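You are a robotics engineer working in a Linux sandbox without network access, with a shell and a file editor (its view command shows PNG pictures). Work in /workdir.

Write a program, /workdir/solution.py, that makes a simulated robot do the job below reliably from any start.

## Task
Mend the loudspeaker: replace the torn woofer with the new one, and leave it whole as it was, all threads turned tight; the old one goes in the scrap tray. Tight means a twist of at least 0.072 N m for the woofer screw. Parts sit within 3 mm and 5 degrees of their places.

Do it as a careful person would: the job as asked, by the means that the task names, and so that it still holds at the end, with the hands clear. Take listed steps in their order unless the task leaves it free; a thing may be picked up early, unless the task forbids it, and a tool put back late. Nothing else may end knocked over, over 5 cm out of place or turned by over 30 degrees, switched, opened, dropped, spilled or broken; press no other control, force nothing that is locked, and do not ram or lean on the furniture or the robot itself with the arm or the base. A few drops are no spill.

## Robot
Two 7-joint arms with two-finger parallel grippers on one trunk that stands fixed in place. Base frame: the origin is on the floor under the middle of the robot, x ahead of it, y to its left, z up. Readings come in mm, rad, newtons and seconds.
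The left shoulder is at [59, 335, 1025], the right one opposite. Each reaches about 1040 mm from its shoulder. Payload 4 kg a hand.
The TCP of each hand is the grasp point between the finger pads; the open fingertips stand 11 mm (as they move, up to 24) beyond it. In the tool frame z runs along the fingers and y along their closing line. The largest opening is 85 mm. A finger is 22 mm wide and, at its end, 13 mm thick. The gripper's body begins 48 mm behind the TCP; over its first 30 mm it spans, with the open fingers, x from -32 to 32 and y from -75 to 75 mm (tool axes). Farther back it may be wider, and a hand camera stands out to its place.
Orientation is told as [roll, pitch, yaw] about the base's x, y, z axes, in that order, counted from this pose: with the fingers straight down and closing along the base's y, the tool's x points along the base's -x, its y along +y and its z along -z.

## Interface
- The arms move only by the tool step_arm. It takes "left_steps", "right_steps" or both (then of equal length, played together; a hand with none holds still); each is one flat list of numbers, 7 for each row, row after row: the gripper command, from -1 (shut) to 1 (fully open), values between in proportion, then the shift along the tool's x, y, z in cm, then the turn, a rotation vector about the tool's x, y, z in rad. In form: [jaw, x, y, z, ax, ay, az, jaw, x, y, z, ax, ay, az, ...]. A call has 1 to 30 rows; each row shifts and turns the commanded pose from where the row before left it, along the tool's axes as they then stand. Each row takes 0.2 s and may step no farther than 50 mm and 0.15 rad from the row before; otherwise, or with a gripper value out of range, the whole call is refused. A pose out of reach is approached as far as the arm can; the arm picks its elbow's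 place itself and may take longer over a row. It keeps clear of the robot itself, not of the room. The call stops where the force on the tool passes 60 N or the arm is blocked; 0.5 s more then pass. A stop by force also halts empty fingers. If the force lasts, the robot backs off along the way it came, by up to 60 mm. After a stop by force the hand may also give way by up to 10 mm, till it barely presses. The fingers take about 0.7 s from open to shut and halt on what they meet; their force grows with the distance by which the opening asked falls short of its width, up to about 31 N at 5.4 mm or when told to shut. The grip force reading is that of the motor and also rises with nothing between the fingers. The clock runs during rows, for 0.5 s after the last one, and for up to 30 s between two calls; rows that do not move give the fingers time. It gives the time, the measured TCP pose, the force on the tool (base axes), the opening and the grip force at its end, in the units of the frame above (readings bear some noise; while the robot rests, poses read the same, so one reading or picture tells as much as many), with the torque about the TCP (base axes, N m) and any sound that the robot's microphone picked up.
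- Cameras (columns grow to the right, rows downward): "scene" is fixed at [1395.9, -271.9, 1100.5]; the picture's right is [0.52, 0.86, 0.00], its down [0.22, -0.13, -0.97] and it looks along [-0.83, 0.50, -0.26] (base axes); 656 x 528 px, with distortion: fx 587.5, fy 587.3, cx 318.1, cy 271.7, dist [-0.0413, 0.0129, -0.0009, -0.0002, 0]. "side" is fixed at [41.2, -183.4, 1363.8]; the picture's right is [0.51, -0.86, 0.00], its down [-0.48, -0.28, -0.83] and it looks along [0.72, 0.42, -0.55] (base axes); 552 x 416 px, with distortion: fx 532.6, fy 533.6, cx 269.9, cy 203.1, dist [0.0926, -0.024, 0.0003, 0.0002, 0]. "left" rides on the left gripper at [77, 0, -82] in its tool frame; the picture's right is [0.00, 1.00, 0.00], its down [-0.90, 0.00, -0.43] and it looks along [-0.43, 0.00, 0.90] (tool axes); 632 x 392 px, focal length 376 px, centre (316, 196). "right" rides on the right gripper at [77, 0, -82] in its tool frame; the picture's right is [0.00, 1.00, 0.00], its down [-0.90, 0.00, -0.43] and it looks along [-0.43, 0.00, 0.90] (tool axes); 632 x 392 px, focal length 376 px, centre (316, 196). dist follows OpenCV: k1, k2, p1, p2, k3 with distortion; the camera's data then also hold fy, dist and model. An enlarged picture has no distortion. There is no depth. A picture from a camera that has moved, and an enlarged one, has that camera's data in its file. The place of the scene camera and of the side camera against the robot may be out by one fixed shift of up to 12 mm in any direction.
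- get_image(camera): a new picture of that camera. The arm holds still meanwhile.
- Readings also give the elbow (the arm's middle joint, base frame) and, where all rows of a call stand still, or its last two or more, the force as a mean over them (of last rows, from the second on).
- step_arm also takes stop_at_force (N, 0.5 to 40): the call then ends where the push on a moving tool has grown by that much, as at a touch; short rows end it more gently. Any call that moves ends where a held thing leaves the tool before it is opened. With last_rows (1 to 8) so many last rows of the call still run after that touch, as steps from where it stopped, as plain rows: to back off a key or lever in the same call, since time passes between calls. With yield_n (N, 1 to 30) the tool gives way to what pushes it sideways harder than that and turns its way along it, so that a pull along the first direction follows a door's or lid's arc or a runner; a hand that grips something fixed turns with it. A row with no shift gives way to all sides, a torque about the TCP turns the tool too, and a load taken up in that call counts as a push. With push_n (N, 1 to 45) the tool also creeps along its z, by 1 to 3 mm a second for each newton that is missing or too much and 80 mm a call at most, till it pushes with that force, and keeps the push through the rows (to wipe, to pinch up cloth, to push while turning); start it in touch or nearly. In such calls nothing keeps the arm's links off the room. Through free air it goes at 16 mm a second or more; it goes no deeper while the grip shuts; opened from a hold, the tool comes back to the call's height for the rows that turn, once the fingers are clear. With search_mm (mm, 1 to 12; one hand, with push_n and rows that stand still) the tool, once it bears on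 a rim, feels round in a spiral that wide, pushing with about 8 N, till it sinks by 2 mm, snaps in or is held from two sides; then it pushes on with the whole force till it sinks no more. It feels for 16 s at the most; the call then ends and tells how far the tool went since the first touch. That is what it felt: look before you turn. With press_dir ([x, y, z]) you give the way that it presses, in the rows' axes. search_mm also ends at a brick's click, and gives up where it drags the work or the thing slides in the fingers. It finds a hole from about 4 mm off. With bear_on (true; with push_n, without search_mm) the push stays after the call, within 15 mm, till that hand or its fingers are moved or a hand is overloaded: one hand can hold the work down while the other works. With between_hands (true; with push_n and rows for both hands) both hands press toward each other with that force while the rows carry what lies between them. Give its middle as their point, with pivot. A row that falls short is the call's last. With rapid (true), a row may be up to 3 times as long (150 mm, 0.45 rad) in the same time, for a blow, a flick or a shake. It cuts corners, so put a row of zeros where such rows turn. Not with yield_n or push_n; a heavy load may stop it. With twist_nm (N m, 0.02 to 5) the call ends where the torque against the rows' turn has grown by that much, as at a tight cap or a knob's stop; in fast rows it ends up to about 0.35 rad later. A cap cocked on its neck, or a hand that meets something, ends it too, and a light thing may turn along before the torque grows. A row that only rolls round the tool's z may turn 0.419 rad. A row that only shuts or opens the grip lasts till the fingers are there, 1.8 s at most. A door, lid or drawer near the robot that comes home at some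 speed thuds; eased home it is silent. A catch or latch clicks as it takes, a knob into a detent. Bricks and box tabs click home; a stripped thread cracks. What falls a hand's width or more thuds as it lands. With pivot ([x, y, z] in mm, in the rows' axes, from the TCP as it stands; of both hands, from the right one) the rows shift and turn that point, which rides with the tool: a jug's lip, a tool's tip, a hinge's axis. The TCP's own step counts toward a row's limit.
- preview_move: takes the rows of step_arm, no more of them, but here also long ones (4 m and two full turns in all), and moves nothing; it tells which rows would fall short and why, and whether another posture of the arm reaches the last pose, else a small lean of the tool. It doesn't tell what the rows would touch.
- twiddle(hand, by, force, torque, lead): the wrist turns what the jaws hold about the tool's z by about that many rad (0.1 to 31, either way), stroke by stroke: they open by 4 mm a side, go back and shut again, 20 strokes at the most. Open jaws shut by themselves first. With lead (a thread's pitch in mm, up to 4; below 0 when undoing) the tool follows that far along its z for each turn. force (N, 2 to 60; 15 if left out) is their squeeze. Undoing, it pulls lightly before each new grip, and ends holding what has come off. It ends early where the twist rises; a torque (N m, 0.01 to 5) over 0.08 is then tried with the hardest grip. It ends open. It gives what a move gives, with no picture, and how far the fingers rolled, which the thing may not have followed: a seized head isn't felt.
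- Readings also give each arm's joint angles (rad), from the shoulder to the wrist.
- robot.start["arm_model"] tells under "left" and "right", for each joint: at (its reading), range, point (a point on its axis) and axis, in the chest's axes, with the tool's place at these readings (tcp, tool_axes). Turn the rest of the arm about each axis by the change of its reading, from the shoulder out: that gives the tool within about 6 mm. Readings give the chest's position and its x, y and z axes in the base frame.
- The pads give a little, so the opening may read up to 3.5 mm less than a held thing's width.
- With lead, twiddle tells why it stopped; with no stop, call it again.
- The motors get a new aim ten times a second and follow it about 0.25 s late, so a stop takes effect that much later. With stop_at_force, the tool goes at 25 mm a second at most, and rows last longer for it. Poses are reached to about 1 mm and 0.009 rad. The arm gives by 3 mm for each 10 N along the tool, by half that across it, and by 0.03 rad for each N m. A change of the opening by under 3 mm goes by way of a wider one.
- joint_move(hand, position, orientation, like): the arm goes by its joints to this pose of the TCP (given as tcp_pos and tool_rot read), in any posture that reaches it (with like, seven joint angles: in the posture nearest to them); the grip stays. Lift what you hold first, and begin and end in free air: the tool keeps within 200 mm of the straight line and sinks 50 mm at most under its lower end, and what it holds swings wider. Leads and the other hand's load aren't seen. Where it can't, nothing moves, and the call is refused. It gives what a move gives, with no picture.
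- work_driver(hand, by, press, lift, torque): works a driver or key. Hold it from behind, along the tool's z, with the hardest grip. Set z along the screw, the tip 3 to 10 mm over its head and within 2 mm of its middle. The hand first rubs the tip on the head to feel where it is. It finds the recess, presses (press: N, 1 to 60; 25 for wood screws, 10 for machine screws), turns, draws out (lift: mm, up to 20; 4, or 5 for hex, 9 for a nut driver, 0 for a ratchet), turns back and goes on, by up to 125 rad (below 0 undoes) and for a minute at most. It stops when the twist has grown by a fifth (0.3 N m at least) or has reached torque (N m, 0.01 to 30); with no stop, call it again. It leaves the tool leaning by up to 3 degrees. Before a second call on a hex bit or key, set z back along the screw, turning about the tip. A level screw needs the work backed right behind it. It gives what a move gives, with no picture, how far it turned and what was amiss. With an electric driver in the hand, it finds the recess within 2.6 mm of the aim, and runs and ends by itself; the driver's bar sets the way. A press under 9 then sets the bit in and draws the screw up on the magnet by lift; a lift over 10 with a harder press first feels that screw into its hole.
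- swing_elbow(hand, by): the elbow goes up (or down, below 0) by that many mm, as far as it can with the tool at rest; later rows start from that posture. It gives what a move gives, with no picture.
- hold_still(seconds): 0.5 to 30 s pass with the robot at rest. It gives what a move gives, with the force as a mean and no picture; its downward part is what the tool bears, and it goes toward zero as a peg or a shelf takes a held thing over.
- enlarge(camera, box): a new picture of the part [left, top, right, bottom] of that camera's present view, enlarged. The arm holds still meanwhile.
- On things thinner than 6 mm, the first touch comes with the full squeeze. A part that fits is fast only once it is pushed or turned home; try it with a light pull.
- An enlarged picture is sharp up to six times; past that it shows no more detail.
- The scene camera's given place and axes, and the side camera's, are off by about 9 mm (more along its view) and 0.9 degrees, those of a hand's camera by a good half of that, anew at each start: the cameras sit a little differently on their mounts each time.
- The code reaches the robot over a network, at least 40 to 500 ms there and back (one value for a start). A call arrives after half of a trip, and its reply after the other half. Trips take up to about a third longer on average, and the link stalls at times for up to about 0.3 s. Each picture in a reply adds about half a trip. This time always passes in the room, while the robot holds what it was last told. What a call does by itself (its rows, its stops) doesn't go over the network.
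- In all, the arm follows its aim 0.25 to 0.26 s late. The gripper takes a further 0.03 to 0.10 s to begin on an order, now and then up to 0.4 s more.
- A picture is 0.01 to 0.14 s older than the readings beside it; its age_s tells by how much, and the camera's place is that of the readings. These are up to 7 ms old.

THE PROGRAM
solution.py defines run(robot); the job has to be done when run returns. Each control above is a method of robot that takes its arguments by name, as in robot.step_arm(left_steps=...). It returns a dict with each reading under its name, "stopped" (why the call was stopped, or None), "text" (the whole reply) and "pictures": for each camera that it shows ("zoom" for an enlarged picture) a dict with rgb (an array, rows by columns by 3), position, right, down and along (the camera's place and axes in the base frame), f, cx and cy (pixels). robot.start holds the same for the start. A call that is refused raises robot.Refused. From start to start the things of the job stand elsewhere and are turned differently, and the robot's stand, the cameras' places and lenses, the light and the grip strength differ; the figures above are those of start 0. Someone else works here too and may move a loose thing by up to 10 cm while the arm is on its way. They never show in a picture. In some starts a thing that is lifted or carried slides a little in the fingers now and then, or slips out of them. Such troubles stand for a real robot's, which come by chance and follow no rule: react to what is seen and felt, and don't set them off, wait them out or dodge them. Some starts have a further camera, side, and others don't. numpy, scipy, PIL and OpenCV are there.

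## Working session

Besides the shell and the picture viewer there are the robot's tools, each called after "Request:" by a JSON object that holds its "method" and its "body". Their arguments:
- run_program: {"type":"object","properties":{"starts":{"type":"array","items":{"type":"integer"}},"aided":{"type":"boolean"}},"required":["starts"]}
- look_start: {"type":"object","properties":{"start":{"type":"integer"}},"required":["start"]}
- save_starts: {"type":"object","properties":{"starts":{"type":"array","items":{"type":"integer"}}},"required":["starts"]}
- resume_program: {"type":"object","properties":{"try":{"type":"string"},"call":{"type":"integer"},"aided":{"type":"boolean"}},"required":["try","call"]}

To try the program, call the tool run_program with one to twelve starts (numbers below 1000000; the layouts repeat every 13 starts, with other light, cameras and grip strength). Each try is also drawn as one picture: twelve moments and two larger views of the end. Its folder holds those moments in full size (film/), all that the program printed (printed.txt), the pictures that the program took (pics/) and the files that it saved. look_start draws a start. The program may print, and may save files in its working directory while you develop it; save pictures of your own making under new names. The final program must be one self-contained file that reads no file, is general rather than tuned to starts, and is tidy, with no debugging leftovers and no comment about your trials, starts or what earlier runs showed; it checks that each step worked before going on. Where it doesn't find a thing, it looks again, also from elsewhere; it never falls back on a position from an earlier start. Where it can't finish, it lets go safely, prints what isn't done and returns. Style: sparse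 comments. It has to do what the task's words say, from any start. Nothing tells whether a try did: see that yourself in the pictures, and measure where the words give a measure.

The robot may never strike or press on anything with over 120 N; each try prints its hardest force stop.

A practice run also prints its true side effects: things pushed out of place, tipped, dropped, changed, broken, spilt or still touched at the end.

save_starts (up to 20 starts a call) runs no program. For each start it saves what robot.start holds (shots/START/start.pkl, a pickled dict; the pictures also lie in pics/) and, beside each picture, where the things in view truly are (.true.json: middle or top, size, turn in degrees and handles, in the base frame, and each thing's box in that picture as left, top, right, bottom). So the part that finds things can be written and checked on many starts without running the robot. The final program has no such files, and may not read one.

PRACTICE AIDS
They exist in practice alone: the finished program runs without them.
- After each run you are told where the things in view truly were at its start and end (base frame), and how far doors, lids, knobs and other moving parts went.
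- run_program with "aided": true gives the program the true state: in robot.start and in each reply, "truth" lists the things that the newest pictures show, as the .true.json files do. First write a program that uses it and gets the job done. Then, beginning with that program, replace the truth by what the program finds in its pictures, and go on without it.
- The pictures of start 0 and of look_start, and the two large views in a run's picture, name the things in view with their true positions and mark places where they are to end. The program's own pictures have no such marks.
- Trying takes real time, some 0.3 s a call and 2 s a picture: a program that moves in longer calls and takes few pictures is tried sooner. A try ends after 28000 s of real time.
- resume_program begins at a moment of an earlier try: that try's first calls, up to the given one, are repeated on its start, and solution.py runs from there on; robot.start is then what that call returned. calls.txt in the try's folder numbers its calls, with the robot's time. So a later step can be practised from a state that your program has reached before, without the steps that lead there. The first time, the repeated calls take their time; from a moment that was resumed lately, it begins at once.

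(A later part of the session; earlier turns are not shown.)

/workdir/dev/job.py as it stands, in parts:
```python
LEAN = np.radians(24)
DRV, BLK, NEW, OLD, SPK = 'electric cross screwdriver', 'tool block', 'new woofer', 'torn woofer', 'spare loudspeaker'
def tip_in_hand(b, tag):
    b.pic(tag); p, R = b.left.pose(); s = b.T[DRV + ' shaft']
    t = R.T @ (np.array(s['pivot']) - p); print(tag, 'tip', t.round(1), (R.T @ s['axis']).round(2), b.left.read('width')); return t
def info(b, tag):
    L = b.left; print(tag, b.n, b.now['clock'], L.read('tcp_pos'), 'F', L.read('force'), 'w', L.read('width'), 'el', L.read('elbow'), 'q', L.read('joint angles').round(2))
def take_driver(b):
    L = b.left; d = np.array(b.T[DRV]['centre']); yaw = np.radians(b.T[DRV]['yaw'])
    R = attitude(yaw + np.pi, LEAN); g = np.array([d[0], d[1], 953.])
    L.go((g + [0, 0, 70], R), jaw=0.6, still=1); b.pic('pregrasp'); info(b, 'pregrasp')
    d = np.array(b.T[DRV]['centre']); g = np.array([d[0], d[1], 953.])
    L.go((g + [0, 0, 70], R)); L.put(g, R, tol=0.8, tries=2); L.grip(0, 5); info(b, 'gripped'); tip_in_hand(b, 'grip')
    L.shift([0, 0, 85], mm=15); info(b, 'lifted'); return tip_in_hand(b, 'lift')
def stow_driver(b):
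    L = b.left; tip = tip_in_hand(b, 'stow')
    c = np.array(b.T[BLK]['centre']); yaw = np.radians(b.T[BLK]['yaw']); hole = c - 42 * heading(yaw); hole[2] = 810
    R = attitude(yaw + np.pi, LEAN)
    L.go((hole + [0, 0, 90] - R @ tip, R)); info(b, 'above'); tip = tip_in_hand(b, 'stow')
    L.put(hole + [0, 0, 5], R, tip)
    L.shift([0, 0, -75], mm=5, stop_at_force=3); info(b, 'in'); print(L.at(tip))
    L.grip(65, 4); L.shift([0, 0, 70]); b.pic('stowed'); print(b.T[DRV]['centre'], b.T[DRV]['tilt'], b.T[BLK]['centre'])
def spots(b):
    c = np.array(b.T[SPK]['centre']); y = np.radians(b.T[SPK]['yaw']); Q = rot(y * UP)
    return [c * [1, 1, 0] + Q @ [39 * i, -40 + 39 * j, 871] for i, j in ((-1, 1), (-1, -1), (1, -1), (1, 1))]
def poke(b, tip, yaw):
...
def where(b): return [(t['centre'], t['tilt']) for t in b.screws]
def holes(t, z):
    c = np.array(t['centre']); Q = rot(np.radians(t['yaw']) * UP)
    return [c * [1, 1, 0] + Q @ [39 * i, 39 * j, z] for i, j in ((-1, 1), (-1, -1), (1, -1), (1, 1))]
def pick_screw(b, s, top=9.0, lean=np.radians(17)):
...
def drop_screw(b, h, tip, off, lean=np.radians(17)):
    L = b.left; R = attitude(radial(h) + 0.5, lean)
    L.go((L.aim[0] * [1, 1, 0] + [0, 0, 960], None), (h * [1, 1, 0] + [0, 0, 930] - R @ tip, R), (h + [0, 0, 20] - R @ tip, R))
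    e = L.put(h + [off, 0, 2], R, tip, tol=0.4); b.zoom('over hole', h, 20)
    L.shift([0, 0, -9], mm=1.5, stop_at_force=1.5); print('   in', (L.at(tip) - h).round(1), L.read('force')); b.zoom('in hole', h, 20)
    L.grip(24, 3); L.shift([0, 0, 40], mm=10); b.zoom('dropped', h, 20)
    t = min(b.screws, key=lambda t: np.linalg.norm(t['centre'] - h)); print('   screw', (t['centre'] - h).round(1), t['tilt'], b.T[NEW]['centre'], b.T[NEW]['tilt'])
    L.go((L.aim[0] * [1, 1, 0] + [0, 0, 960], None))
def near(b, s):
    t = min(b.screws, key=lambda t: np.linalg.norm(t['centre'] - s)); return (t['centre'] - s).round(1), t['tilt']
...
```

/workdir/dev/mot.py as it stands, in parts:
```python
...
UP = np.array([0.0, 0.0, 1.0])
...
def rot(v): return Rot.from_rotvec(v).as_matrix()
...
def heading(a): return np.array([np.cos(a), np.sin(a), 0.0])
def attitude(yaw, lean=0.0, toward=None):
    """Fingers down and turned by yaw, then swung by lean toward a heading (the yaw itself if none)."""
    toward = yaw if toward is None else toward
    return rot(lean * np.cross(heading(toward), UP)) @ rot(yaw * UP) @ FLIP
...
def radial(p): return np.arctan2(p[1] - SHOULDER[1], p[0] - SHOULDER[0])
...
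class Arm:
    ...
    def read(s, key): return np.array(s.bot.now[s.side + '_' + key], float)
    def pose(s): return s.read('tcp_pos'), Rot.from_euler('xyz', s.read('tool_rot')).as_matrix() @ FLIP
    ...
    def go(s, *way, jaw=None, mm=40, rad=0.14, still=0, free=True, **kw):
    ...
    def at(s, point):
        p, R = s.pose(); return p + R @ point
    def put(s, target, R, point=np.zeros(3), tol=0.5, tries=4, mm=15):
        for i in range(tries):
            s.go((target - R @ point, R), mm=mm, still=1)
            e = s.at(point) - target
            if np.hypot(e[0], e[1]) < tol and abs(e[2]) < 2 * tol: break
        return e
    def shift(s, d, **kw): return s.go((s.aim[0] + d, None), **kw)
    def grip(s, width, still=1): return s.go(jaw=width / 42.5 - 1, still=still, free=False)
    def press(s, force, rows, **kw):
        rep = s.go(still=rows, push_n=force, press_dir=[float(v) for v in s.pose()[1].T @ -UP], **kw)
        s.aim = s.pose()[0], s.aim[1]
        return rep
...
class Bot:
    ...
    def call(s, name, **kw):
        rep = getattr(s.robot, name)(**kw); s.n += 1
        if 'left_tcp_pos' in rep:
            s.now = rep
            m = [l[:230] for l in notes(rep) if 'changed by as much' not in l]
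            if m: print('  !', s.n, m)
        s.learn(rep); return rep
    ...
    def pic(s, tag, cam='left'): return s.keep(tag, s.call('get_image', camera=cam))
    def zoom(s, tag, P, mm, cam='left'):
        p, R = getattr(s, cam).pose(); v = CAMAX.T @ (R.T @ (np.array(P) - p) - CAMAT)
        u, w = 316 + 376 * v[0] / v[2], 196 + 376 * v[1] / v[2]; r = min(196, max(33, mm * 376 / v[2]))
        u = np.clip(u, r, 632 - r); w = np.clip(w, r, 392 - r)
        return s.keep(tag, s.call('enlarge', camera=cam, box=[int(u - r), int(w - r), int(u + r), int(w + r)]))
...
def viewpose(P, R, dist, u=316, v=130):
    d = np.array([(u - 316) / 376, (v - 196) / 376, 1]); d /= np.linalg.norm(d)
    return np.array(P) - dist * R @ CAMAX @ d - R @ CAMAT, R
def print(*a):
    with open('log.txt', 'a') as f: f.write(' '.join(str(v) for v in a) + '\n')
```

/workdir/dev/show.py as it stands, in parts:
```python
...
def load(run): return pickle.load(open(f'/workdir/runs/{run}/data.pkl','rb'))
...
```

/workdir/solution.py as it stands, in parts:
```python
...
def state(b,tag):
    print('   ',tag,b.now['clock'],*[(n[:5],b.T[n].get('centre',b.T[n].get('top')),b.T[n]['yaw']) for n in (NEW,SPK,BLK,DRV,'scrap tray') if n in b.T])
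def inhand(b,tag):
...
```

```bash
cd /workdir; for r in 14 15 16 17 19 20 21 22 24; do echo == $r $(grep '^plug\|^up30\|^overspk\|^down' runs/016_start$r/log.txt | sed 's/.*\(\[[^]]*\]\) \([0-9]*\) yaw.*/\1\2/' | tr -s ' ' | tr '\n' ' '); echo "    " $(grep 'tip \[' runs/016_start$r/log.txt | sed 's/.*tip \(\[[^]]*\]\).*/\1/' | tr -s ' '| tr '\n' ' ') $(grep '^plug' runs/016_start$r/log.txt | head -1 | sed 's/.* w //'); done; python3 - <<'E'
import pickle
for s in range(13):
    st=pickle.load(open(f'/workdir/shots/{s}/start.pkl','rb')); print(s,st['left_tcp_pos'],st['left_tool_rot'],st['left_joint angles'],st['right_tcp_pos'],st['right_joint angles'][6],st['chest position'],st['pictures']['left']['rgb'].shape,st['pictures']['left']['f'])
E
```

```text
== 14 [-4.4 0.3 39.7]0 [-3.8 0. 39.6]0 [-3.8 0.2 39.6]0 [-4.4 0.2 39.5]0 [-5.5 -0.3 42.4]0 [-5.5 0.4 42.1]0 [-5.7 -1. 41.9]1 [-5.9 -0. 42.4]0
     [ 84.6 1.4 189.2] [ 84.4 1.3 189.9] [ 84.1 1.5 189.4] [ 85. 1.4 189.4] [ 84. 1.2 189.7] [ 84. 1.2 189.7] [ 83.7 1.6 188.9] 19.6 24.5 F [ 0.1 -0.2 0.3]
== 15 [-4.8 -0.4 39.5]0 [-5.5 -0.1 38.8]0 [-5.5 0.2 38.8]0 [-5.3 0.2 38.3]0 [-6.2 0.1 42.7]0 [-6.5 0.2 41.6]0 [-5.4 0.2 42.3]0 [-6.2 0.2 42.8]0
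     [ 83.5 2.6 189.3] [ 84.1 2.8 189.6] [ 83.4 2.7 189.7] [ 83.9 2.9 189.6] [ 84.4 2.6 189. ] [ 83.5 2.6 189.4] [ 83.5 2.3 189.7] 19.6 34.3 F [-0.4 -0.2 0.1]
== 16 [-5.2 0.5 39.2]0 [-5.2 -0.2 38.1]0 [-5.1 0.4 38.8]0 [-5.1 -0.5 38.3]0 [-5.3 -0.1 42.4]0 [-4.9 0.3 42.4]0 [-5.4 -0.2 42.2]0 [-5.3 0.3 42.4]0
     [ 84.2 1.4 189.3] [ 83.4 1.8 189.7] [ 83.5 1.5 189.7] [ 83.9 1.5 189.9] [ 83.4 1.1 189.6] [ 83.4 1.1 189.6] [ 83.8 1.4 189.5] 20.0 38.4 F [0.4 1. 0.1]
== 17 [-5.5 0.1 39.5]0 [-5.5 0.1 39. ]0 [-5.7 0.3 39.7]0 [-4.3 -0.2 39.2]0 [-6.3 -0.1 41.3]0 [-5.7 0.1 41.2]0 [-6.3 0.1 41. ]0 [-5.7 -0.1 40.4]0
     [ 84. 1.6 189.1] [ 84.1 1.7 189.2] [ 83.8 1.8 189.1] [ 83.7 2.2 188.8] [ 83.3 1.9 189.4] [ 84.2 1.8 189. ] [ 84. 1.4 189.7] 19.8 36.1 F [-0.1 -0.1 0.5]
== 19 [-5.1 -0.1 40.3]0 [-4.6 0.6 39.9]0 [-4.9 0.1 40.5]0 [-4.6 -0.3 39.6]0 [-5. -0. 42.7]0 [-4.9 0.6 41.9]0 [-5.3 -0.2 42.5]0 [-5. 0. 41.9]0
     [ 83.4 1.2 189.2] [ 82.9 0.7 190.5] [ 82.9 0.2 189.9] [ 82.9 0.5 190. ] [ 82.5 -0. 189.5] [ 82.5 1. 189.5] [ 76. -0.5 193.6] 19.1 36.6 F [ 0.1 0.3 -0.2]
== 20 [-6.8 -0.3 38.9]0 [-5.9 -0.2 38.6]0 [-7. 0.3 38.3]0 [-6.1 -0.2 38. ]0 [-4.9 -0. 39.8]0 [-5.1 0.1 40.4]0 [-5.4 0.4 40.2]0 [-4.9 0.3 40.8]0
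     [ 82.9 1.5 187.9] [ 82.2 1.2 188.4] [ 82.6 1.3 188.4] [ 82.6 0.8 187.9] [ 81.7 1.8 188. ] [ 81.8 0.8 188. ] [ 82.4 1.4 188.8] 19.1 29.6 F [-0.1 0.3 -0.4]
== 21 [-4.1 0.5 38.3]0 [-4.1 0.2 37.9]0 [-4.6 -0. 37.3]1 [-4.2 0.4 37. ]0 [-6. -0.7 41.9]0 [-5.5 -0.2 41.3]0 [-5.2 0.2 41.4]0 [-5.4 -0.1 42.1]0
     [ 82.8 1.3 188.8] [ 82.9 1.2 188.6] [ 82.8 2. 188.6] [ 82.9 1.1 188.8] [ 83.5 2. 188.5] [ 83.5 2. 188.5] [ 82.6 2.3 188.5] 19.5 24.6 F [0.4 0.8 0.4]
== 22 [-4.7 -0.2 40.5]0 [-4.6 -0.2 39.9]0 [-4.7 -0. 39.7]0 [-4.3 0.1 39.7]0 [-5.1 0.2 42.3]0 [-5.2 -0.1 42. ]0 [-4.7 0.2 41.8]0 [-4.9 0.2 41.5]0
     [ 84.7 1.2 189. ] [ 84.5 1.5 188.7] [ 84.1 1.5 188.9] [ 84.4 1.5 188.9] [ 84.8 1.3 189.4] [ 84.4 1.3 188.5] [ 84.9 1.3 189.2] 19.3 43.9 F [ 0.4 -0.6 0.8]
== 24 [-6.3 0.1 39.1]0 [-6.4 0.1 38.8]0 [-5.4 0.2 38. ]0 [-5.6 -0.5 38.2]0 [-5.8 0.3 41.3]0 [-4.7 -0.3 41.1]0 [-4.9 -0.3 41.1]0 [-4.8 -0.5 40.5]0
     [ 85.1 1.2 189.2] [ 84.7 1.6 189.3] [ 84.3 2.5 189.3] [ 84.5 2.2 189. ] [ 84.1 1.5 189.2] [ 84.1 1.5 189.2] [ 84.6 0.8 190.4] 20.0 30.0 F [0.6 0.3 0.5]
0 [445.7, 310.8, 1102.1] [0.0, 0.0, 0.0] [-0.178, 0.188, -0.281, 1.477, 0.052, 1.484, 3.04] [439.8, -134.7, 1097.2] 2.512 [0.1, 0.0, 1024.8] (392, 632, 3) 376.0
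1 [505.2, 200.4, 1041.0] [0.0, 0.0, 0.0] [-0.199, 0.489, -0.782, 1.381, 0.34, 1.41, 2.564] [424.1, -177.9, 1139.2] 2.587 [-0.1, -0.0, 1024.8] (392, 632, 3) 376.0
2 [431.9, 157.2, 1116.5] [0.0, 0.0, 0.0] [-0.119, 0.318, -0.789, 1.349, 0.223, 1.566, 2.494] [491.4, -232.1, 1049.8] 2.452 [0.1, 0.2, 1024.7] (392, 632, 3) 376.0
3 [389.9, 244.0, 1121.9] [0.0, 0.0, 0.0] [-0.147, 0.082, -0.438, 1.538, 0.035, 1.529, 2.85] [432.1, -156.8, 1115.1] 2.531 [0.2, 0.0, 1024.8] (392, 632, 3) 376.0
4 [429.6, 163.4, 1110.2] [0.0, 0.0, 0.0] [-0.014, 0.269, -0.592, 1.388, 0.148, 1.531, 2.574] [430.8, -161.1, 1104.7] 2.512 [0.0, 0.1, 1024.6] (392, 632, 3) 376.0
5 [437.8, 140.9, 1113.3] [0.0, 0.0, 0.0] [0.117, 0.298, -0.49, 1.325, 0.138, 1.552, 2.55] [447.8, -308.2, 1100.4] 2.543 [0.1, 0.1, 1024.7] (392, 632, 3) 376.0
6 [488.0, 238.8, 1044.7] [0.0, 0.0, 0.0] [-0.257, 0.396, -0.688, 1.463, 0.253, 1.372, 2.7] [444.5, -117.1, 1053.2] 2.403 [0.0, -0.1, 1024.8] (392, 632, 3) 376.0
7 [484.0, 247.0, 1050.1] [0.0, 0.0, 0.0] [-0.358, 0.412, -0.82, 1.464, 0.302, 1.396, 2.667] [448.8, -101.0, 1079.0] 2.478 [-0.0, -0.0, 1024.9] (392, 632, 3) 376.0
8 [496.9, 219.6, 1053.5] [0.0, 0.0, 0.0] [-0.283, 0.464, -0.843, 1.393, 0.344, 1.435, 2.59] [364.0, -94.3, 1145.0] 2.475 [-0.0, -0.1, 1024.8] (392, 632, 3) 376.0
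9 [441.8, 316.7, 1109.7] [0.0, -0.002, 0.0] [2.169, -0.581, 1.466, 1.503, 0.583, 1.684, 2.491] [451.2, -88.1, 1097.5] 2.471 [0.1, -0.1, 1024.9] (392, 632, 3) 376.0
10 [435.5, 147.6, 1083.0] [0.0, 0.0, 0.0] [-0.188, 0.391, -0.955, 1.421, 0.318, 1.491, 2.386] [487.9, -239.4, 1069.2] 2.505 [0.1, 0.0, 1024.7] (392, 632, 3) 376.0
11 [486.0, 242.8, 1052.9] [0.0, 0.0, 0.0] [-0.29, 0.393, -0.726, 1.449, 0.262, 1.398, 2.698] [440.7, -131.6, 1072.1] 2.435 [-0.1, 0.0, 1024.7] (392, 632, 3) 376.0
12 [389.7, 244.0, 1106.5] [0.0, 0.0, 0.0] [-0.826, 0.483, -1.656, 1.569, 0.482, 1.611, 2.321] [374.8, -31.1, 1132.2] 2.381 [-0.1, 0.1, 1024.7] (392, 632, 3) 376.0
```

```bash
cd /workdir; cat >> dev/job.py <<'E'
def home(b):
    L = b.left
    b.right.go((b.right.aim[0] + [0, -30, 30], None), ([300, -430, 1150], attitude(-0.6)))
    L.go((L.aim[0] * [1, 1, 0] + [0, 0, 1130], None))
    try: b.call('joint_move', hand='left', position=[430., 130., 1150.], orientation=[0., 0., 0.3], like=[0.5, 0.3, 0., 1.3, 0., 1.5, 2.3])
    except b.robot.Refused as e: print('refused', e)
    L.aim = L.pose(); info(b, 'home')
def speaker(b):
    S = np.array([t['centre'] for t in b.screws]); w = np.array(b.T[OLD]['centre']); c = np.array(b.T[SPK]['centre'])
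    if len(S) < 4 or abs(S[:, 2] - 870).max() > 8: return spots(b)
    m = S.mean(0); z = (S[:, 0] - m[0]) + 1j * (S[:, 1] - m[1]); y = np.angle(-(z ** 4).sum()) / 4; Q = rot(y * UP)
    return [m * [1, 1, 0] + Q @ [39 * i, 39 * j, 871] for i, j in ((-1, 1), (-1, -1), (1, -1), (1, 1))]
def drive(b, way, S):
    L = b.left; top = 4 if way < 0 else 9
    for i, s in enumerate(S):
        R = attitude(radial(s) + 0.5, LEAN)
        if i == 0: tip = tip_in_hand(b, 'carry'); L.go((L.at(tip) * [1, 1, 0] + [0, 0, 945] - L.aim[1] @ tip, None))
        L.go((s + [0, 0, 75 if i == 0 else 40] - R @ tip, R), still=1); tip = tip_in_hand(b, 'over')
        for off in ((0, 0), (1.3, 0), (-1.3, 0), (0, 1.3), (0, -1.3)):
            L.put(s + [*off, top + 5], R, tip, tol=0.7); L.press(3, 8); z = (L.at(tip) - s).round(1); print('   seat', off, z)
            if z[2] < top - 1.3: break
            L.shift([0, 0, 14]); L.aim = L.pose()
        for F, n in ((14, 20), (14, 15)) if way < 0 else ((12, 8),) * 7:
            L.press(F, n); print('   tip', (L.at(tip) - s).round(1), L.read('force'), L.read('torque'), b.T[DRV + ' shaft']['now'])
        L.shift([0, 0, 45], mm=10)
    L.shift([0, 0, 45]); b.pic('driven'); print(where(b))
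def carry(b, c, hold, R, z=965):
    L = b.left; L.go((L.at(hold) * [1, 1, 0] + [0, 0, z] - L.aim[1] @ hold, None), (c * [1, 1, 0] + [0, 0, z] - R @ hold, R), mm=25, still=1)
def lift_woofer(b, name, R, z):
    L = b.left; pad = np.array([0, 0, 22.]); n = np.array(b.T[name]['centre']); g = n * [1, 1, 0] + [0, 0, z + 1]
    L.go((L.aim[0] * [1, 1, 0] + [0, 0, 1010], None), (g * [1, 1, 0] + [0, 0, 990] - R @ pad, R), (g + [0, 0, 30] - R @ pad, R), jaw=28 / 42.5 - 1, still=1); b.pic('preplug')
    n = np.array(b.T[name]['centre']); g = n * [1, 1, 0] + [0, 0, z + 1]
    L.put(g, R, pad, tol=0.7, tries=3); L.grip(0, 4); b.pic('plug'); p, Q = L.pose(); hold = Q.T @ (g - [0, 0, 1] - p); hold[1] = 0
    for dz in (6, 10, 20, 30):
        L.shift([0, 0, dz], mm=6, still=2); print('   lift', L.at(hold).round(1), L.read('force'), L.read('width'))
    b.pic('lifted'); print(b.T[name]['centre'], b.T[name]['tilt']); return hold
E
cat > dev/e11.py <<'E'
def run(robot):
    b=Bot(robot); L=b.left; home(b); b.pic('over0'); S=speaker(b)
    take_driver(b); drive(b,-1,S); stow_driver(b)
    L.go(([480,120,1100],attitude(0.1,0.1))); b.pic('over')
    S=speaker(b); H=holes(b.T[NEW],791)
    for s,h in zip(S,H):
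        L.go((s+[0,0,110],attitude(radial(s)+0.5,0.3)))
        tip=pick_screw(b,s); drop_screw(b,h,tip,0)
    w=np.mean(S,0); sy=np.radians(b.T[SPK]['yaw']); a=radial(w); lean=np.radians(15)
    t=np.array(b.T['scrap tray'].get('top',b.T['scrap tray'].get('centre')))*[1,1,0]+[-15,10,795]
    R=attitude(a+np.pi,np.radians(28),a); hold=lift_woofer(b,OLD,R,871)
    a=radial(t); R=attitude(a+np.pi,np.radians(28),a); carry(b,t,hold,R,945); L.go((t+[0,0,12]-R@hold,R),mm=20,still=1); b.pic('tray'); info(b,'tray')
    L.shift([0,0,-20],mm=3,stop_at_force=3); print(L.at(hold)-t); L.grip(34,3); L.shift([0,0,40]); b.pic('scrapped'); print(b.T[OLD]['centre'],b.T[OLD]['tilt']); L.shift([0,0,130])
    R=attitude(radial(w)+np.pi,lean,radial(w)); L.go(viewpose(w,R,230,316,120),still=1); b.pic('open'); b.zoom('openz',w,62)
    n=np.array(b.T[NEW]['centre']); turn=(sy-np.radians(b.T[NEW]['yaw'])+np.pi/4)%(np.pi/2)-np.pi/4
    a=radial(w)-turn/2; hold=lift_woofer(b,NEW,attitude(a-turn/2+np.pi,lean,a-turn/2),791); R=rot(turn*UP)@L.aim[1]
    carry(b,w,hold,R,945); b.pic('overhole'); print(b.T[NEW],b.T[SPK]['centre'],w)
    L.put(w+[0,0,58],R,hold,tries=1); L.shift([0,0,-44],mm=4,stop_at_force=3); print('   ',L.at(hold)-w); L.put(w+[0,0,11],R,hold,tol=0.5); b.pic('almost')
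    L.shift([0,0,-14],mm=2,stop_at_force=3); print('   ',L.at(hold)-w); b.pic('in'); print([near(b,s) for s in S]); p0=L.aim[0]
    for r in (0.6,1.0):
        L.go(*[(p0+r*heading(k*np.pi/4),None) for k in range(9)],(p0,None),free=False); b.pic('wiggled'); print([near(b,s) for s in S],b.T[SPK]['centre'])
    L.grip(34,3); L.shift([0,0,120]); b.pic('placed'); b.zoom('placedz',w,62); print(b.T[NEW]['centre'],b.T[NEW]['yaw'],b.T[NEW]['tilt'],[near(b,s) for s in S])
    L.shift([0,0,60]); tip=take_driver(b); L.shift([0,0,40]); poke(b,tip,0); drive(b,1,S)
    tip=tip_in_hand(b,'x'); poke(b,tip,np.pi); L.shift([0,0,30]); stow_driver(b)
E
cat dev/mot.py dev/job.py dev/e11.py > solution.py; python3 -c "import solution"
```

```text
(no output)
```

Request:
{"method": "run_program", "body": {"starts": [1,6,12], "aided": true}}

```text
start 1: the program ran to its end; ended at 468 s after 329 calls; force stops 0; side effects: none; picture: runs/017_start1/film.png
truly, at the start (base frame, mm): spare loudspeaker middle [634.0, 93.0, 806.0], turned 2.0 degrees; new woofer middle [437.0, -4.0, 773.0], turned 90.0 degrees; woofer screw middle [597.0, 13.0, 867.0], turned 2.0 degrees; woofer screw middle [595.0, 91.0, 867.0], turned 2.0 degrees; woofer screw middle [675.0, 15.0, 867.0], turned 2.0 degrees; woofer screw middle [673.0, 93.0, 867.0], turned 2.0 degrees; torn woofer middle [635.0, 53.0, 853.0], turned 2.0 degrees; scrap tray top [835.0, 25.0, 744.0], turned 0.0 degrees; cross screwdriver middle [445.0, 238.0, 841.0], turned 5.0 degrees; electric cross screwdriver middle [362.0, 232.0, 899.0], turned 5.0 degrees; way bar (green end pushed in: it drives in; red: o middle [361.0, 237.0, 848.0], slid to -5.0 (shut -5.0, open 5.0); electric cross screwdriver shaft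 middle [362.0, 231.0, 795.0], turned to -0.0 degrees (shut 0.0, open 360.0); tool block middle [404.0, 235.0, 775.0], turned 5.0 degrees; leaflet middle [816.0, 370.0, 873.0], turned -6.0 degrees
truly, at the end (base frame, mm): spare loudspeaker middle [632.0, 92.0, 806.0], turned 0.0 degrees; new woofer middle [631.0, 53.0, 853.0], turned 91.0 degrees; woofer screw middle [671.0, 14.0, 867.0], turned 22.0 degrees; woofer screw middle [593.0, 13.0, 867.0], turned -144.0 degrees; woofer screw middle [478.0, 37.0, 743.0], turned -91.0 degrees; woofer screw middle [600.0, 78.0, 873.0], turned -63.0 degrees; torn woofer middle [821.0, 36.0, 777.0], turned 6.0 degrees; scrap tray top [835.0, 25.0, 744.0], turned 0.0 degrees; electric cross screwdriver middle [358.0, 231.0, 899.0], turned 5.0 degrees; way bar (green end pushed in: it drives in; red: o middle [359.0, 236.0, 848.0], slid to -5.0 (shut -5.0, open 5.0); cross screwdriver middle [445.0, 238.0, 841.0], turned 5.0 degrees; electric cross screwdriver shaft middle [361.0, 231.0, 795.0], turned to 511.6 degrees (shut 0.0, open 360.0); tool block middle [404.0, 235.0, 775.0], turned 5.0 degrees
truly, parts that move: way bar (green end pushed in: it drives in; red: o slides from -5 (shut) to 5 (open) mm: -5 at the start, -5 to 5 on the way, -5 at the end; electric cross screwdriver shaft turns from 0 (shut) to 360 (open) degrees: -0 at the start, -0.4 to 21404.7 on the way, 511.6 at the end

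start 6: the program ran to its end; ended at 502 s after 309 calls; force stops 0; side effects: none; picture: runs/017_start6/film.png
truly, at the start (base frame, mm): spare loudspeaker middle [639.0, 80.0, 806.0], turned 0.0 degrees; new woofer middle [441.0, 21.0, 773.0], turned -177.0 degrees; woofer screw middle [600.0, 1.0, 867.0], turned 0.0 degrees; woofer screw middle [600.0, 79.0, 867.0], turned 0.0 degrees; woofer screw middle [678.0, 1.0, 867.0], turned 0.0 degrees; woofer screw middle [678.0, 79.0, 867.0], turned 0.0 degrees; torn woofer middle [639.0, 40.0, 853.0], turned 0.0 degrees; scrap tray top [835.0, 25.0, 744.0], turned 0.0 degrees; electric cross screwdriver middle [379.0, 214.0, 899.0], turned -16.0 degrees; cross screwdriver middle [459.0, 191.0, 841.0], turned -16.0 degrees; way bar (green end pushed in: it drives in; red: o middle [380.0, 219.0, 848.0], slid to -5.0 (shut -5.0, open 5.0); electric cross screwdriver shaft middle [378.0, 214.0, 795.0], turned to -0.0 degrees (shut 0.0, open 360.0); tool block middle [419.0, 202.0, 775.0], turned -16.0 degrees; leaflet middle [731.0, 419.0, 873.0], turned -9.0 degrees
truly, at the end (base frame, mm): spare loudspeaker middle [582.0, 80.0, 806.0], turned -5.0 degrees; new woofer middle [578.0, 40.0, 853.0], turned 175.0 degrees; woofer screw middle [621.0, 76.0, 872.0], turned 173.0 degrees; woofer screw middle [614.0, -2.0, 872.0], turned 149.0 degrees; woofer screw middle [520.0, 67.0, 873.0], turned -166.0 degrees; woofer screw middle [536.0, 5.0, 872.0], turned -173.0 degrees; torn woofer middle [820.0, 35.0, 777.0], turned 6.0 degrees; scrap tray top [835.0, 25.0, 744.0], turned 0.0 degrees; cross screwdriver middle [463.0, 187.0, 841.0], turned -35.0 degrees; tool block middle [419.0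, 193.0, 775.0], turned -10.0 degrees; electric cross screwdriver middle [335.0, 97.0, 761.0], turned -61.0 degrees; way bar (green end pushed in: it drives in; red: o middle [291.0, 73.0, 766.0], slid to 5.0 (shut -5.0, open 5.0); electric cross screwdriver shaft middle [244.0, 47.0, 761.0], turned to 7972.5 degrees (shut 0.0, open 360.0); leaflet middle [731.0, 419.0, 873.0], turned -9.0 degrees
truly, parts that move: way bar (green end pushed in: it drives in; red: o slides from -5 (shut) to 5 (open) mm: -5 at the start, -5 to 5 on the way, 5 at the end; electric cross screwdriver shaft turns from 0 (shut) to 360 (open) degrees: -0 at the start, -0 to 21840.9 on the way, 7972.5 at the end

start 12: the program ran to its end; ended at 516 s after 302 calls; force stops 0; side effects: none; picture: runs/017_start12/film.png
truly, at the start (base frame, mm): spare loudspeaker middle [646.0, 226.0, 806.0], turned -5.0 degrees; new woofer middle [409.0, 104.0, 773.0], turned -173.0 degrees; woofer screw middle [600.0, 151.0, 867.0], turned -5.0 degrees; woofer screw middle [607.0, 228.0, 867.0], turned -5.0 degrees; woofer screw middle [677.0, 144.0, 867.0], turned -5.0 degrees; woofer screw middle [684.0, 221.0, 867.0], turned -5.0 degrees; torn woofer middle [642.0, 186.0, 853.0], turned -5.0 degrees; scrap tray top [835.0, 125.0, 744.0], turned 0.0 degrees; electric cross screwdriver middle [353.0, 263.0, 899.0], turned 15.0 degrees; cross screwdriver middle [434.0, 284.0, 841.0], turned 15.0 degrees; way bar (green end pushed in: it drives in; red: o middle [352.0, 268.0, 848.0], slid to -5.0 (shut -5.0, open 5.0); electric cross screwdriver shaft middle [353.0, 263.0, 795.0], turned to -0.0 degrees (shut 0.0, open 360.0); tool block middle [394.0, 273.0, 775.0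], turned 15.0 degrees
truly, at the end (base frame, mm): spare loudspeaker middle [645.0, 225.0, 806.0], turned -5.0 degrees; new woofer middle [640.0, 185.0, 853.0], turned 175.0 degrees; woofer screw middle [684.0, 220.0, 867.0], turned 159.0 degrees; woofer screw middle [656.0, 136.0, 874.0], turned -125.0 degrees; woofer screw middle [606.0, 228.0, 867.0], turned -104.0 degrees; woofer screw middle [598.0, 150.0, 867.0], turned 36.0 degrees; torn woofer middle [821.0, 136.0, 777.0], turned -5.0 degrees; scrap tray top [835.0, 125.0, 744.0], turned 0.0 degrees; electric cross screwdriver middle [356.0, 262.0, 899.0], turned 17.0 degrees; way bar (green end pushed in: it drives in; red: o middle [353.0, 267.0, 848.0], slid to -5.0 (shut -5.0, open 5.0); cross screwdriver middle [435.0, 285.0, 841.0], turned 15.0 degrees; tool block middle [394.0, 273.0, 775.0], turned 15.0 degrees
truly, parts that move: way bar (green end pushed in: it drives in; red: o slides from -5 (shut) to 5 (open) mm: -5 at the start, -5 to 5 on the way, -5 at the end; electric cross screwdriver shaft turns from 0 (shut) to 360 (open) degrees: -0 at the start, -0 to 22488.5 on the way, 4024 at the end
```

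```bash
cd /workdir; cat runs/017_start12/log.txt | sed 's/array(//g; s/ el \[.*//' | tr -s ' ' | cut -c1-160 | grep -v "^over tip\|^stow\|^pregrasp\|^gripped\|^lifted\|^above\|^carry\|^grip\|^lift tip" | sed -n '14,150p'
```

```text
[([599.0, 151.0, 872.0], 0), ([606.0, 228.0, 872.0], 0), ([678.0, 143.0, 872.0], 0), ([685.0, 221.0, 872.0], 0)]
in 59 123.9 [351.2 261.8 952.3] F [ 0.9 -0.2 -3.8] w 41.9
[353.36347384 262.81594384 745.90567537]
[351.0, 262.0, 899.0] 0 [394.0, 273.0, 775.0]
screw gripped 69 141.9 [606.7 228.2 897.3] F [0.2 0.9 2.9] w 9.0
 screw [0.5 0.3 7.8] 1
 in [ 0.2 0.4 -6.9] [0. 0.7 0.2]
 screw [ 0.5 1. -4. ] 0 [409.0, 104.0, 773.0] 0
screw gripped 90 169.4 [599.2 150.3 897.4] F [-0.2 1. 2.7] w 8.9
 screw [ 0.4 -0.7 7.6] 0
 in [ 0.8 0.2 -7. ] [ 0.2 0.5 -0.5]
 screw [ 1. 0.5 -4. ] 0 [409.0, 104.0, 773.0] 0
screw gripped 109 194.3 [676.6 143. 897.3] F [0.6 0. 3.3] w 9.3
 screw [-0.1 -0.9 8. ] 0
 in [ 0.3 0.1 -6.8] [ 0.8 0. -0.3]
 screw [ 0.5 0. -4. ] 0 [409.0, 104.0, 773.0] 0
screw gripped 126 218.4 [684.2 221.2 897.3] F [2.1 0.3 3.2] w 8.9
 screw [ 0.5 -0.7 7.9] 0
 in [-0.2 1.1 -6.8] [ 0.2 -0.1 -0.1]
 screw [-0. 1.5 -4. ] 0 [409.0, 104.0, 773.0] 0
 lift [642.1 185.2 875.8] [-0.3 -0.7 -4.9] 19.6
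 lift [641.8 185.5 887. ] [ 0.5 0.3 -3.5] 19.6
 lift [642.1 185.9 906.9] [-0.1 0.1 -3.4] 19.6
 lift [641.4 185.2 936.2] [-0.2 -0.1 -4. ] 19.6
[642.0, 185.0, 919.0] 0
tray 150 258.4 [810. 137.9 828.4] F [ 1.5 -0.9 -4.9] w 19.6
[-0.01068985 0.88295691 0.22104932]
[821.0, 136.0, 777.0] 0
 lift [409.2 104.5 794.8] [ 0.2 0.3 -3.5] 19.6
 lift [409.1 103.7 806. ] [ 0.5 0.9 -4.5] 19.6
 lift [409.2 104.1 826.3] [-0.2 0.3 -4.5] 19.6
 lift [409.3 103.7 855.5] [-0.3 0.3 -5. ] 19.6
[409.0, 104.0, 838.0] 0
{'name': 'new woofer', 'centre': [642.0, 185.0, 927.0], 'size': [98.0, 98.0, 67.0], 'yaw': 176.0, 'tilt': 0, 'foot_top_z': [894.0, 961.0]} [646.0, 226.0, 806.0]
 [6.79954665e-01 3.21123911e-03 1.34881044e+01]
 [ 0.16797583 -0.14383112 2.68805742]
[([ 0.2, -0.2, 1. ]), 0), ([ 0.4, -0.5, 1. ]), 0), ([ 0.8, -0.3, 3. ]), 21), ([-0.4, 0. , 1. ]), 0)]
[([ 0.2, -0.2, 1. ]), 0), ([ 0.4, -0.5, 1. ]), 0), ([ 0.8, -0.3, 3. ]), 23), ([-0.4, 0. , 1. ]), 0)] [646.0, 226.0, 806.0]
[([ 0.2, -0.2, 1. ]), 0), ([ 0.4, -0.5, 1. ]), 0), ([ 0.8, -0.3, 3. ]), 22), ([-0.4, 0. , 1. ]), 0)] [646.0, 226.0, 806.0]
[641.0, 186.0, 853.0] 175.0 0 [([ 0.2, -0.2, 1. ]), 0), ([ 0.4, -0.5, 1. ]), 0), ([-0.2, -2.3, 2. ]), 33), ([-0.4, 0. , 1. ]), 0)]
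poke 197 333.2 [ 341.7 1.5 1082.4] F [ 0.2 -0.1 -2.9] w 41.9
poke tip [ 8.630e+01 -1.000e-01 1.886e+02] [-0.42 0. -0.91] 41.9
[-0.056 0.78 -0.017 2.005 -1.14 1.529 2.806] [ 356.4 -352.6 1323.8]
 38.6 0.4 0.4 -5.0
 35.7 0.2 0.8 -5.0
 33.5 -1.8 1.3 -4.8
 30.8 -3.3 3.7 -4.4
 ! 207 ['heard: click']
 26.6 -0.1 0.0 5.0
 23.7 0.1 0.7 5.0
 21.8 -3.5 2.1 5.0
 19.7 -4.4 4.6 5.0
5.0
poked tip [8.650e+01 1.000e-01 1.883e+02] [-0.42 -0.01 -0.91] 41.9
 seat (0, 0) [-0.2 -0.6 7. ]
 tip [-0.1 -0.2 5.5] [-0.3 1.2 8.7] [0.07 0.11 0.03] 21794.2
 tip [-0.4 -0.3 3.2] [-0.3 0.7 7.6] [0.1 0.09 0. ] 20756.5
 tip [ 3. -0.1 0.7] [0.4 0.6 8.2] [ 0.08 -0.2 0.46] 19986.8
 tip [4.2 0.1 1.2] [2.2 2.5 6.1] [ 0.49 -0.53 0.01] 19512.4
 tip [ 4.2 -0.1 0.4] [-0.7 1.1 9.2] [ 0.14 -0.96 0.01] 19030.9
 tip [ 3.7 -0.1 -0.3] [1.8 0.2 9.4] [ 0.18 -0.27 0. ] 18563.4
 tip [ 3.8 -0.6 -1. ] [0.8 0.6 9.9] [ 0.13 -0.28 0.02] 18098.3
 seat (0, 0) [-0. -0.1 6.1]
 tip [0. 0.2 4.7] [-1. 0.7 6.7] [0.15 0.17 0. ] 17311.7
 tip [ 0.1 -0. 2.6] [0.2 0.9 7.9] [0.15 0.17 0. ] 16328.0
 tip [3.4 0.7 0.5] [2.6 1.4 5.6] [ 0.77 -0.81 0.06] 15541.8
 tip [ 4.4 0.5 -0.9] [-0.4 1.1 15.9] [0.64 0.3 0.15] 15009.9
 tip [ 5. 0.8 -1.4] [1.8 1.5 5.9] [ 0.16 -0.41 0.21] 14531.0
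 tip [ 5.2 1. -1.8] [2.4 0.9 6.8] [ 0.35 -0.29 0.15] 14071.4
 tip [ 4.6 1.1 -2.2] [1.2 0.8 7.6] [ 0.23 -0.33 0.2 ] 13609.1
 seat (0, 0) [0.7 1.8 0.4]
 tip [ 1.6 1. -1.4] [ 1.3 0.6 10.7] [0.22 0.22 0.1 ] 13045.8
 tip [ 2.2 1. -1.3] [2.2 0.8 7.5] [-0.11 0.33 -0.04] 12331.8
 tip [ 2.4 0.3 -10.1] [0.8 1. 6.2] [ 0.1 -0.12 -0.03] 11910.5
 tip [ 2.4 0.4 -10.5] [0. 1.7 7.8] [ 0.34 -0.35 0.24] 11439.4
 tip [ 2.4 0.5 -10.4] [0.2 1.5 8.7] [ 0.07 -0.14 0.29] 10530.4
 tip [ 2.5 0.4 -10.3] [-1.6 1.1 10. ] [0.31 0.14 0.06] 9777.6
 tip [ 2.6 0.6 -10.4] [ 0.3 0.4 10.2] [0. 0.13 0.04] 8840.4
 seat (0, 0) [-1.2 -0.2 6.5]
 tip [-0.3 -0.1 4. ] [-1.2 0.8 8.2] [0.04 0.22 0.01] 7955.2
 tip [-0.5 0.1 1.6] [-1.4 1.4 6.8] [0.03 0.25 0.02] 6820.5
 tip [ 4. 1.2 -0.2] [1.3 0.8 7.5] [ 0.1 -0.11 0.06] 6046.7
 tip [ 6. 2.5 -1. ] [2.3 1.1 8.4] [ 0.19 -0.41 0.41] 5567.1
 tip [ 6. 3.1 -0.7] [2. 0.3 9.1] [ 0.16 -0.29 0.04] 5071.3
 tip [ 5.9 3. -1.7] [1.7 1. 7.6] [ 0.22 -0.31 0.35] 4570.3
 tip [ 5.8 2.4 -1.9] [2.7 1.4 9.7] [ 0.18 -0.33 0.39] 4096.4
 ! 266 ['heard: click']
[([684.0, 220.0, 867.0], 0), ([656.0, 136.0, 874.0], 78), ([606.0, 228.0, 867.0], 0), ([598.0, 150.0, 867.0], 0)]
x tip [ 94.2 0.2 175.4] [-0.48 0.01 -0.88] 41.9
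poke 271 472.6 [ 325.2 -5.1 1073.1] F [ 0.5 0.5 -2.6] w 41.9
poke tip [ 95.5 -0.3 175.5] [-0.48 0.01 -0.88] 41.9
[-0.047 0.787 -0.005 1.998 -1.141 1.538 2.81 ] [ 360. -347.8 1322.4]
 39.3 0.9 -0.7 5.0
 36.5 -0.2 -0.2 5.0
 33.7 -2.4 0.8 4.8
 30.9 -4.4 3.5 4.4
 ! 281 ['heard: click']
 27.3 0.6 -0.6 -5.0
 24.7 -0.3 -0.7 -5.0
 22.5 -1.9 2.4 -5.0
 20.4 -4.1 5.3 -5.0
-5.0
poked tip [ 95.3 -0.5 175.4] [-0.48 0.01 -0.88] 41.9
in 299 512.1 [337.7 257. 998.5] F [-0.7 0.7 -3.5] w 41.9
[352.32582931 261.53443511 799.96971512]
[356.0, 262.0, 899.0] 1 [394.0, 273.0, 775.0]
```

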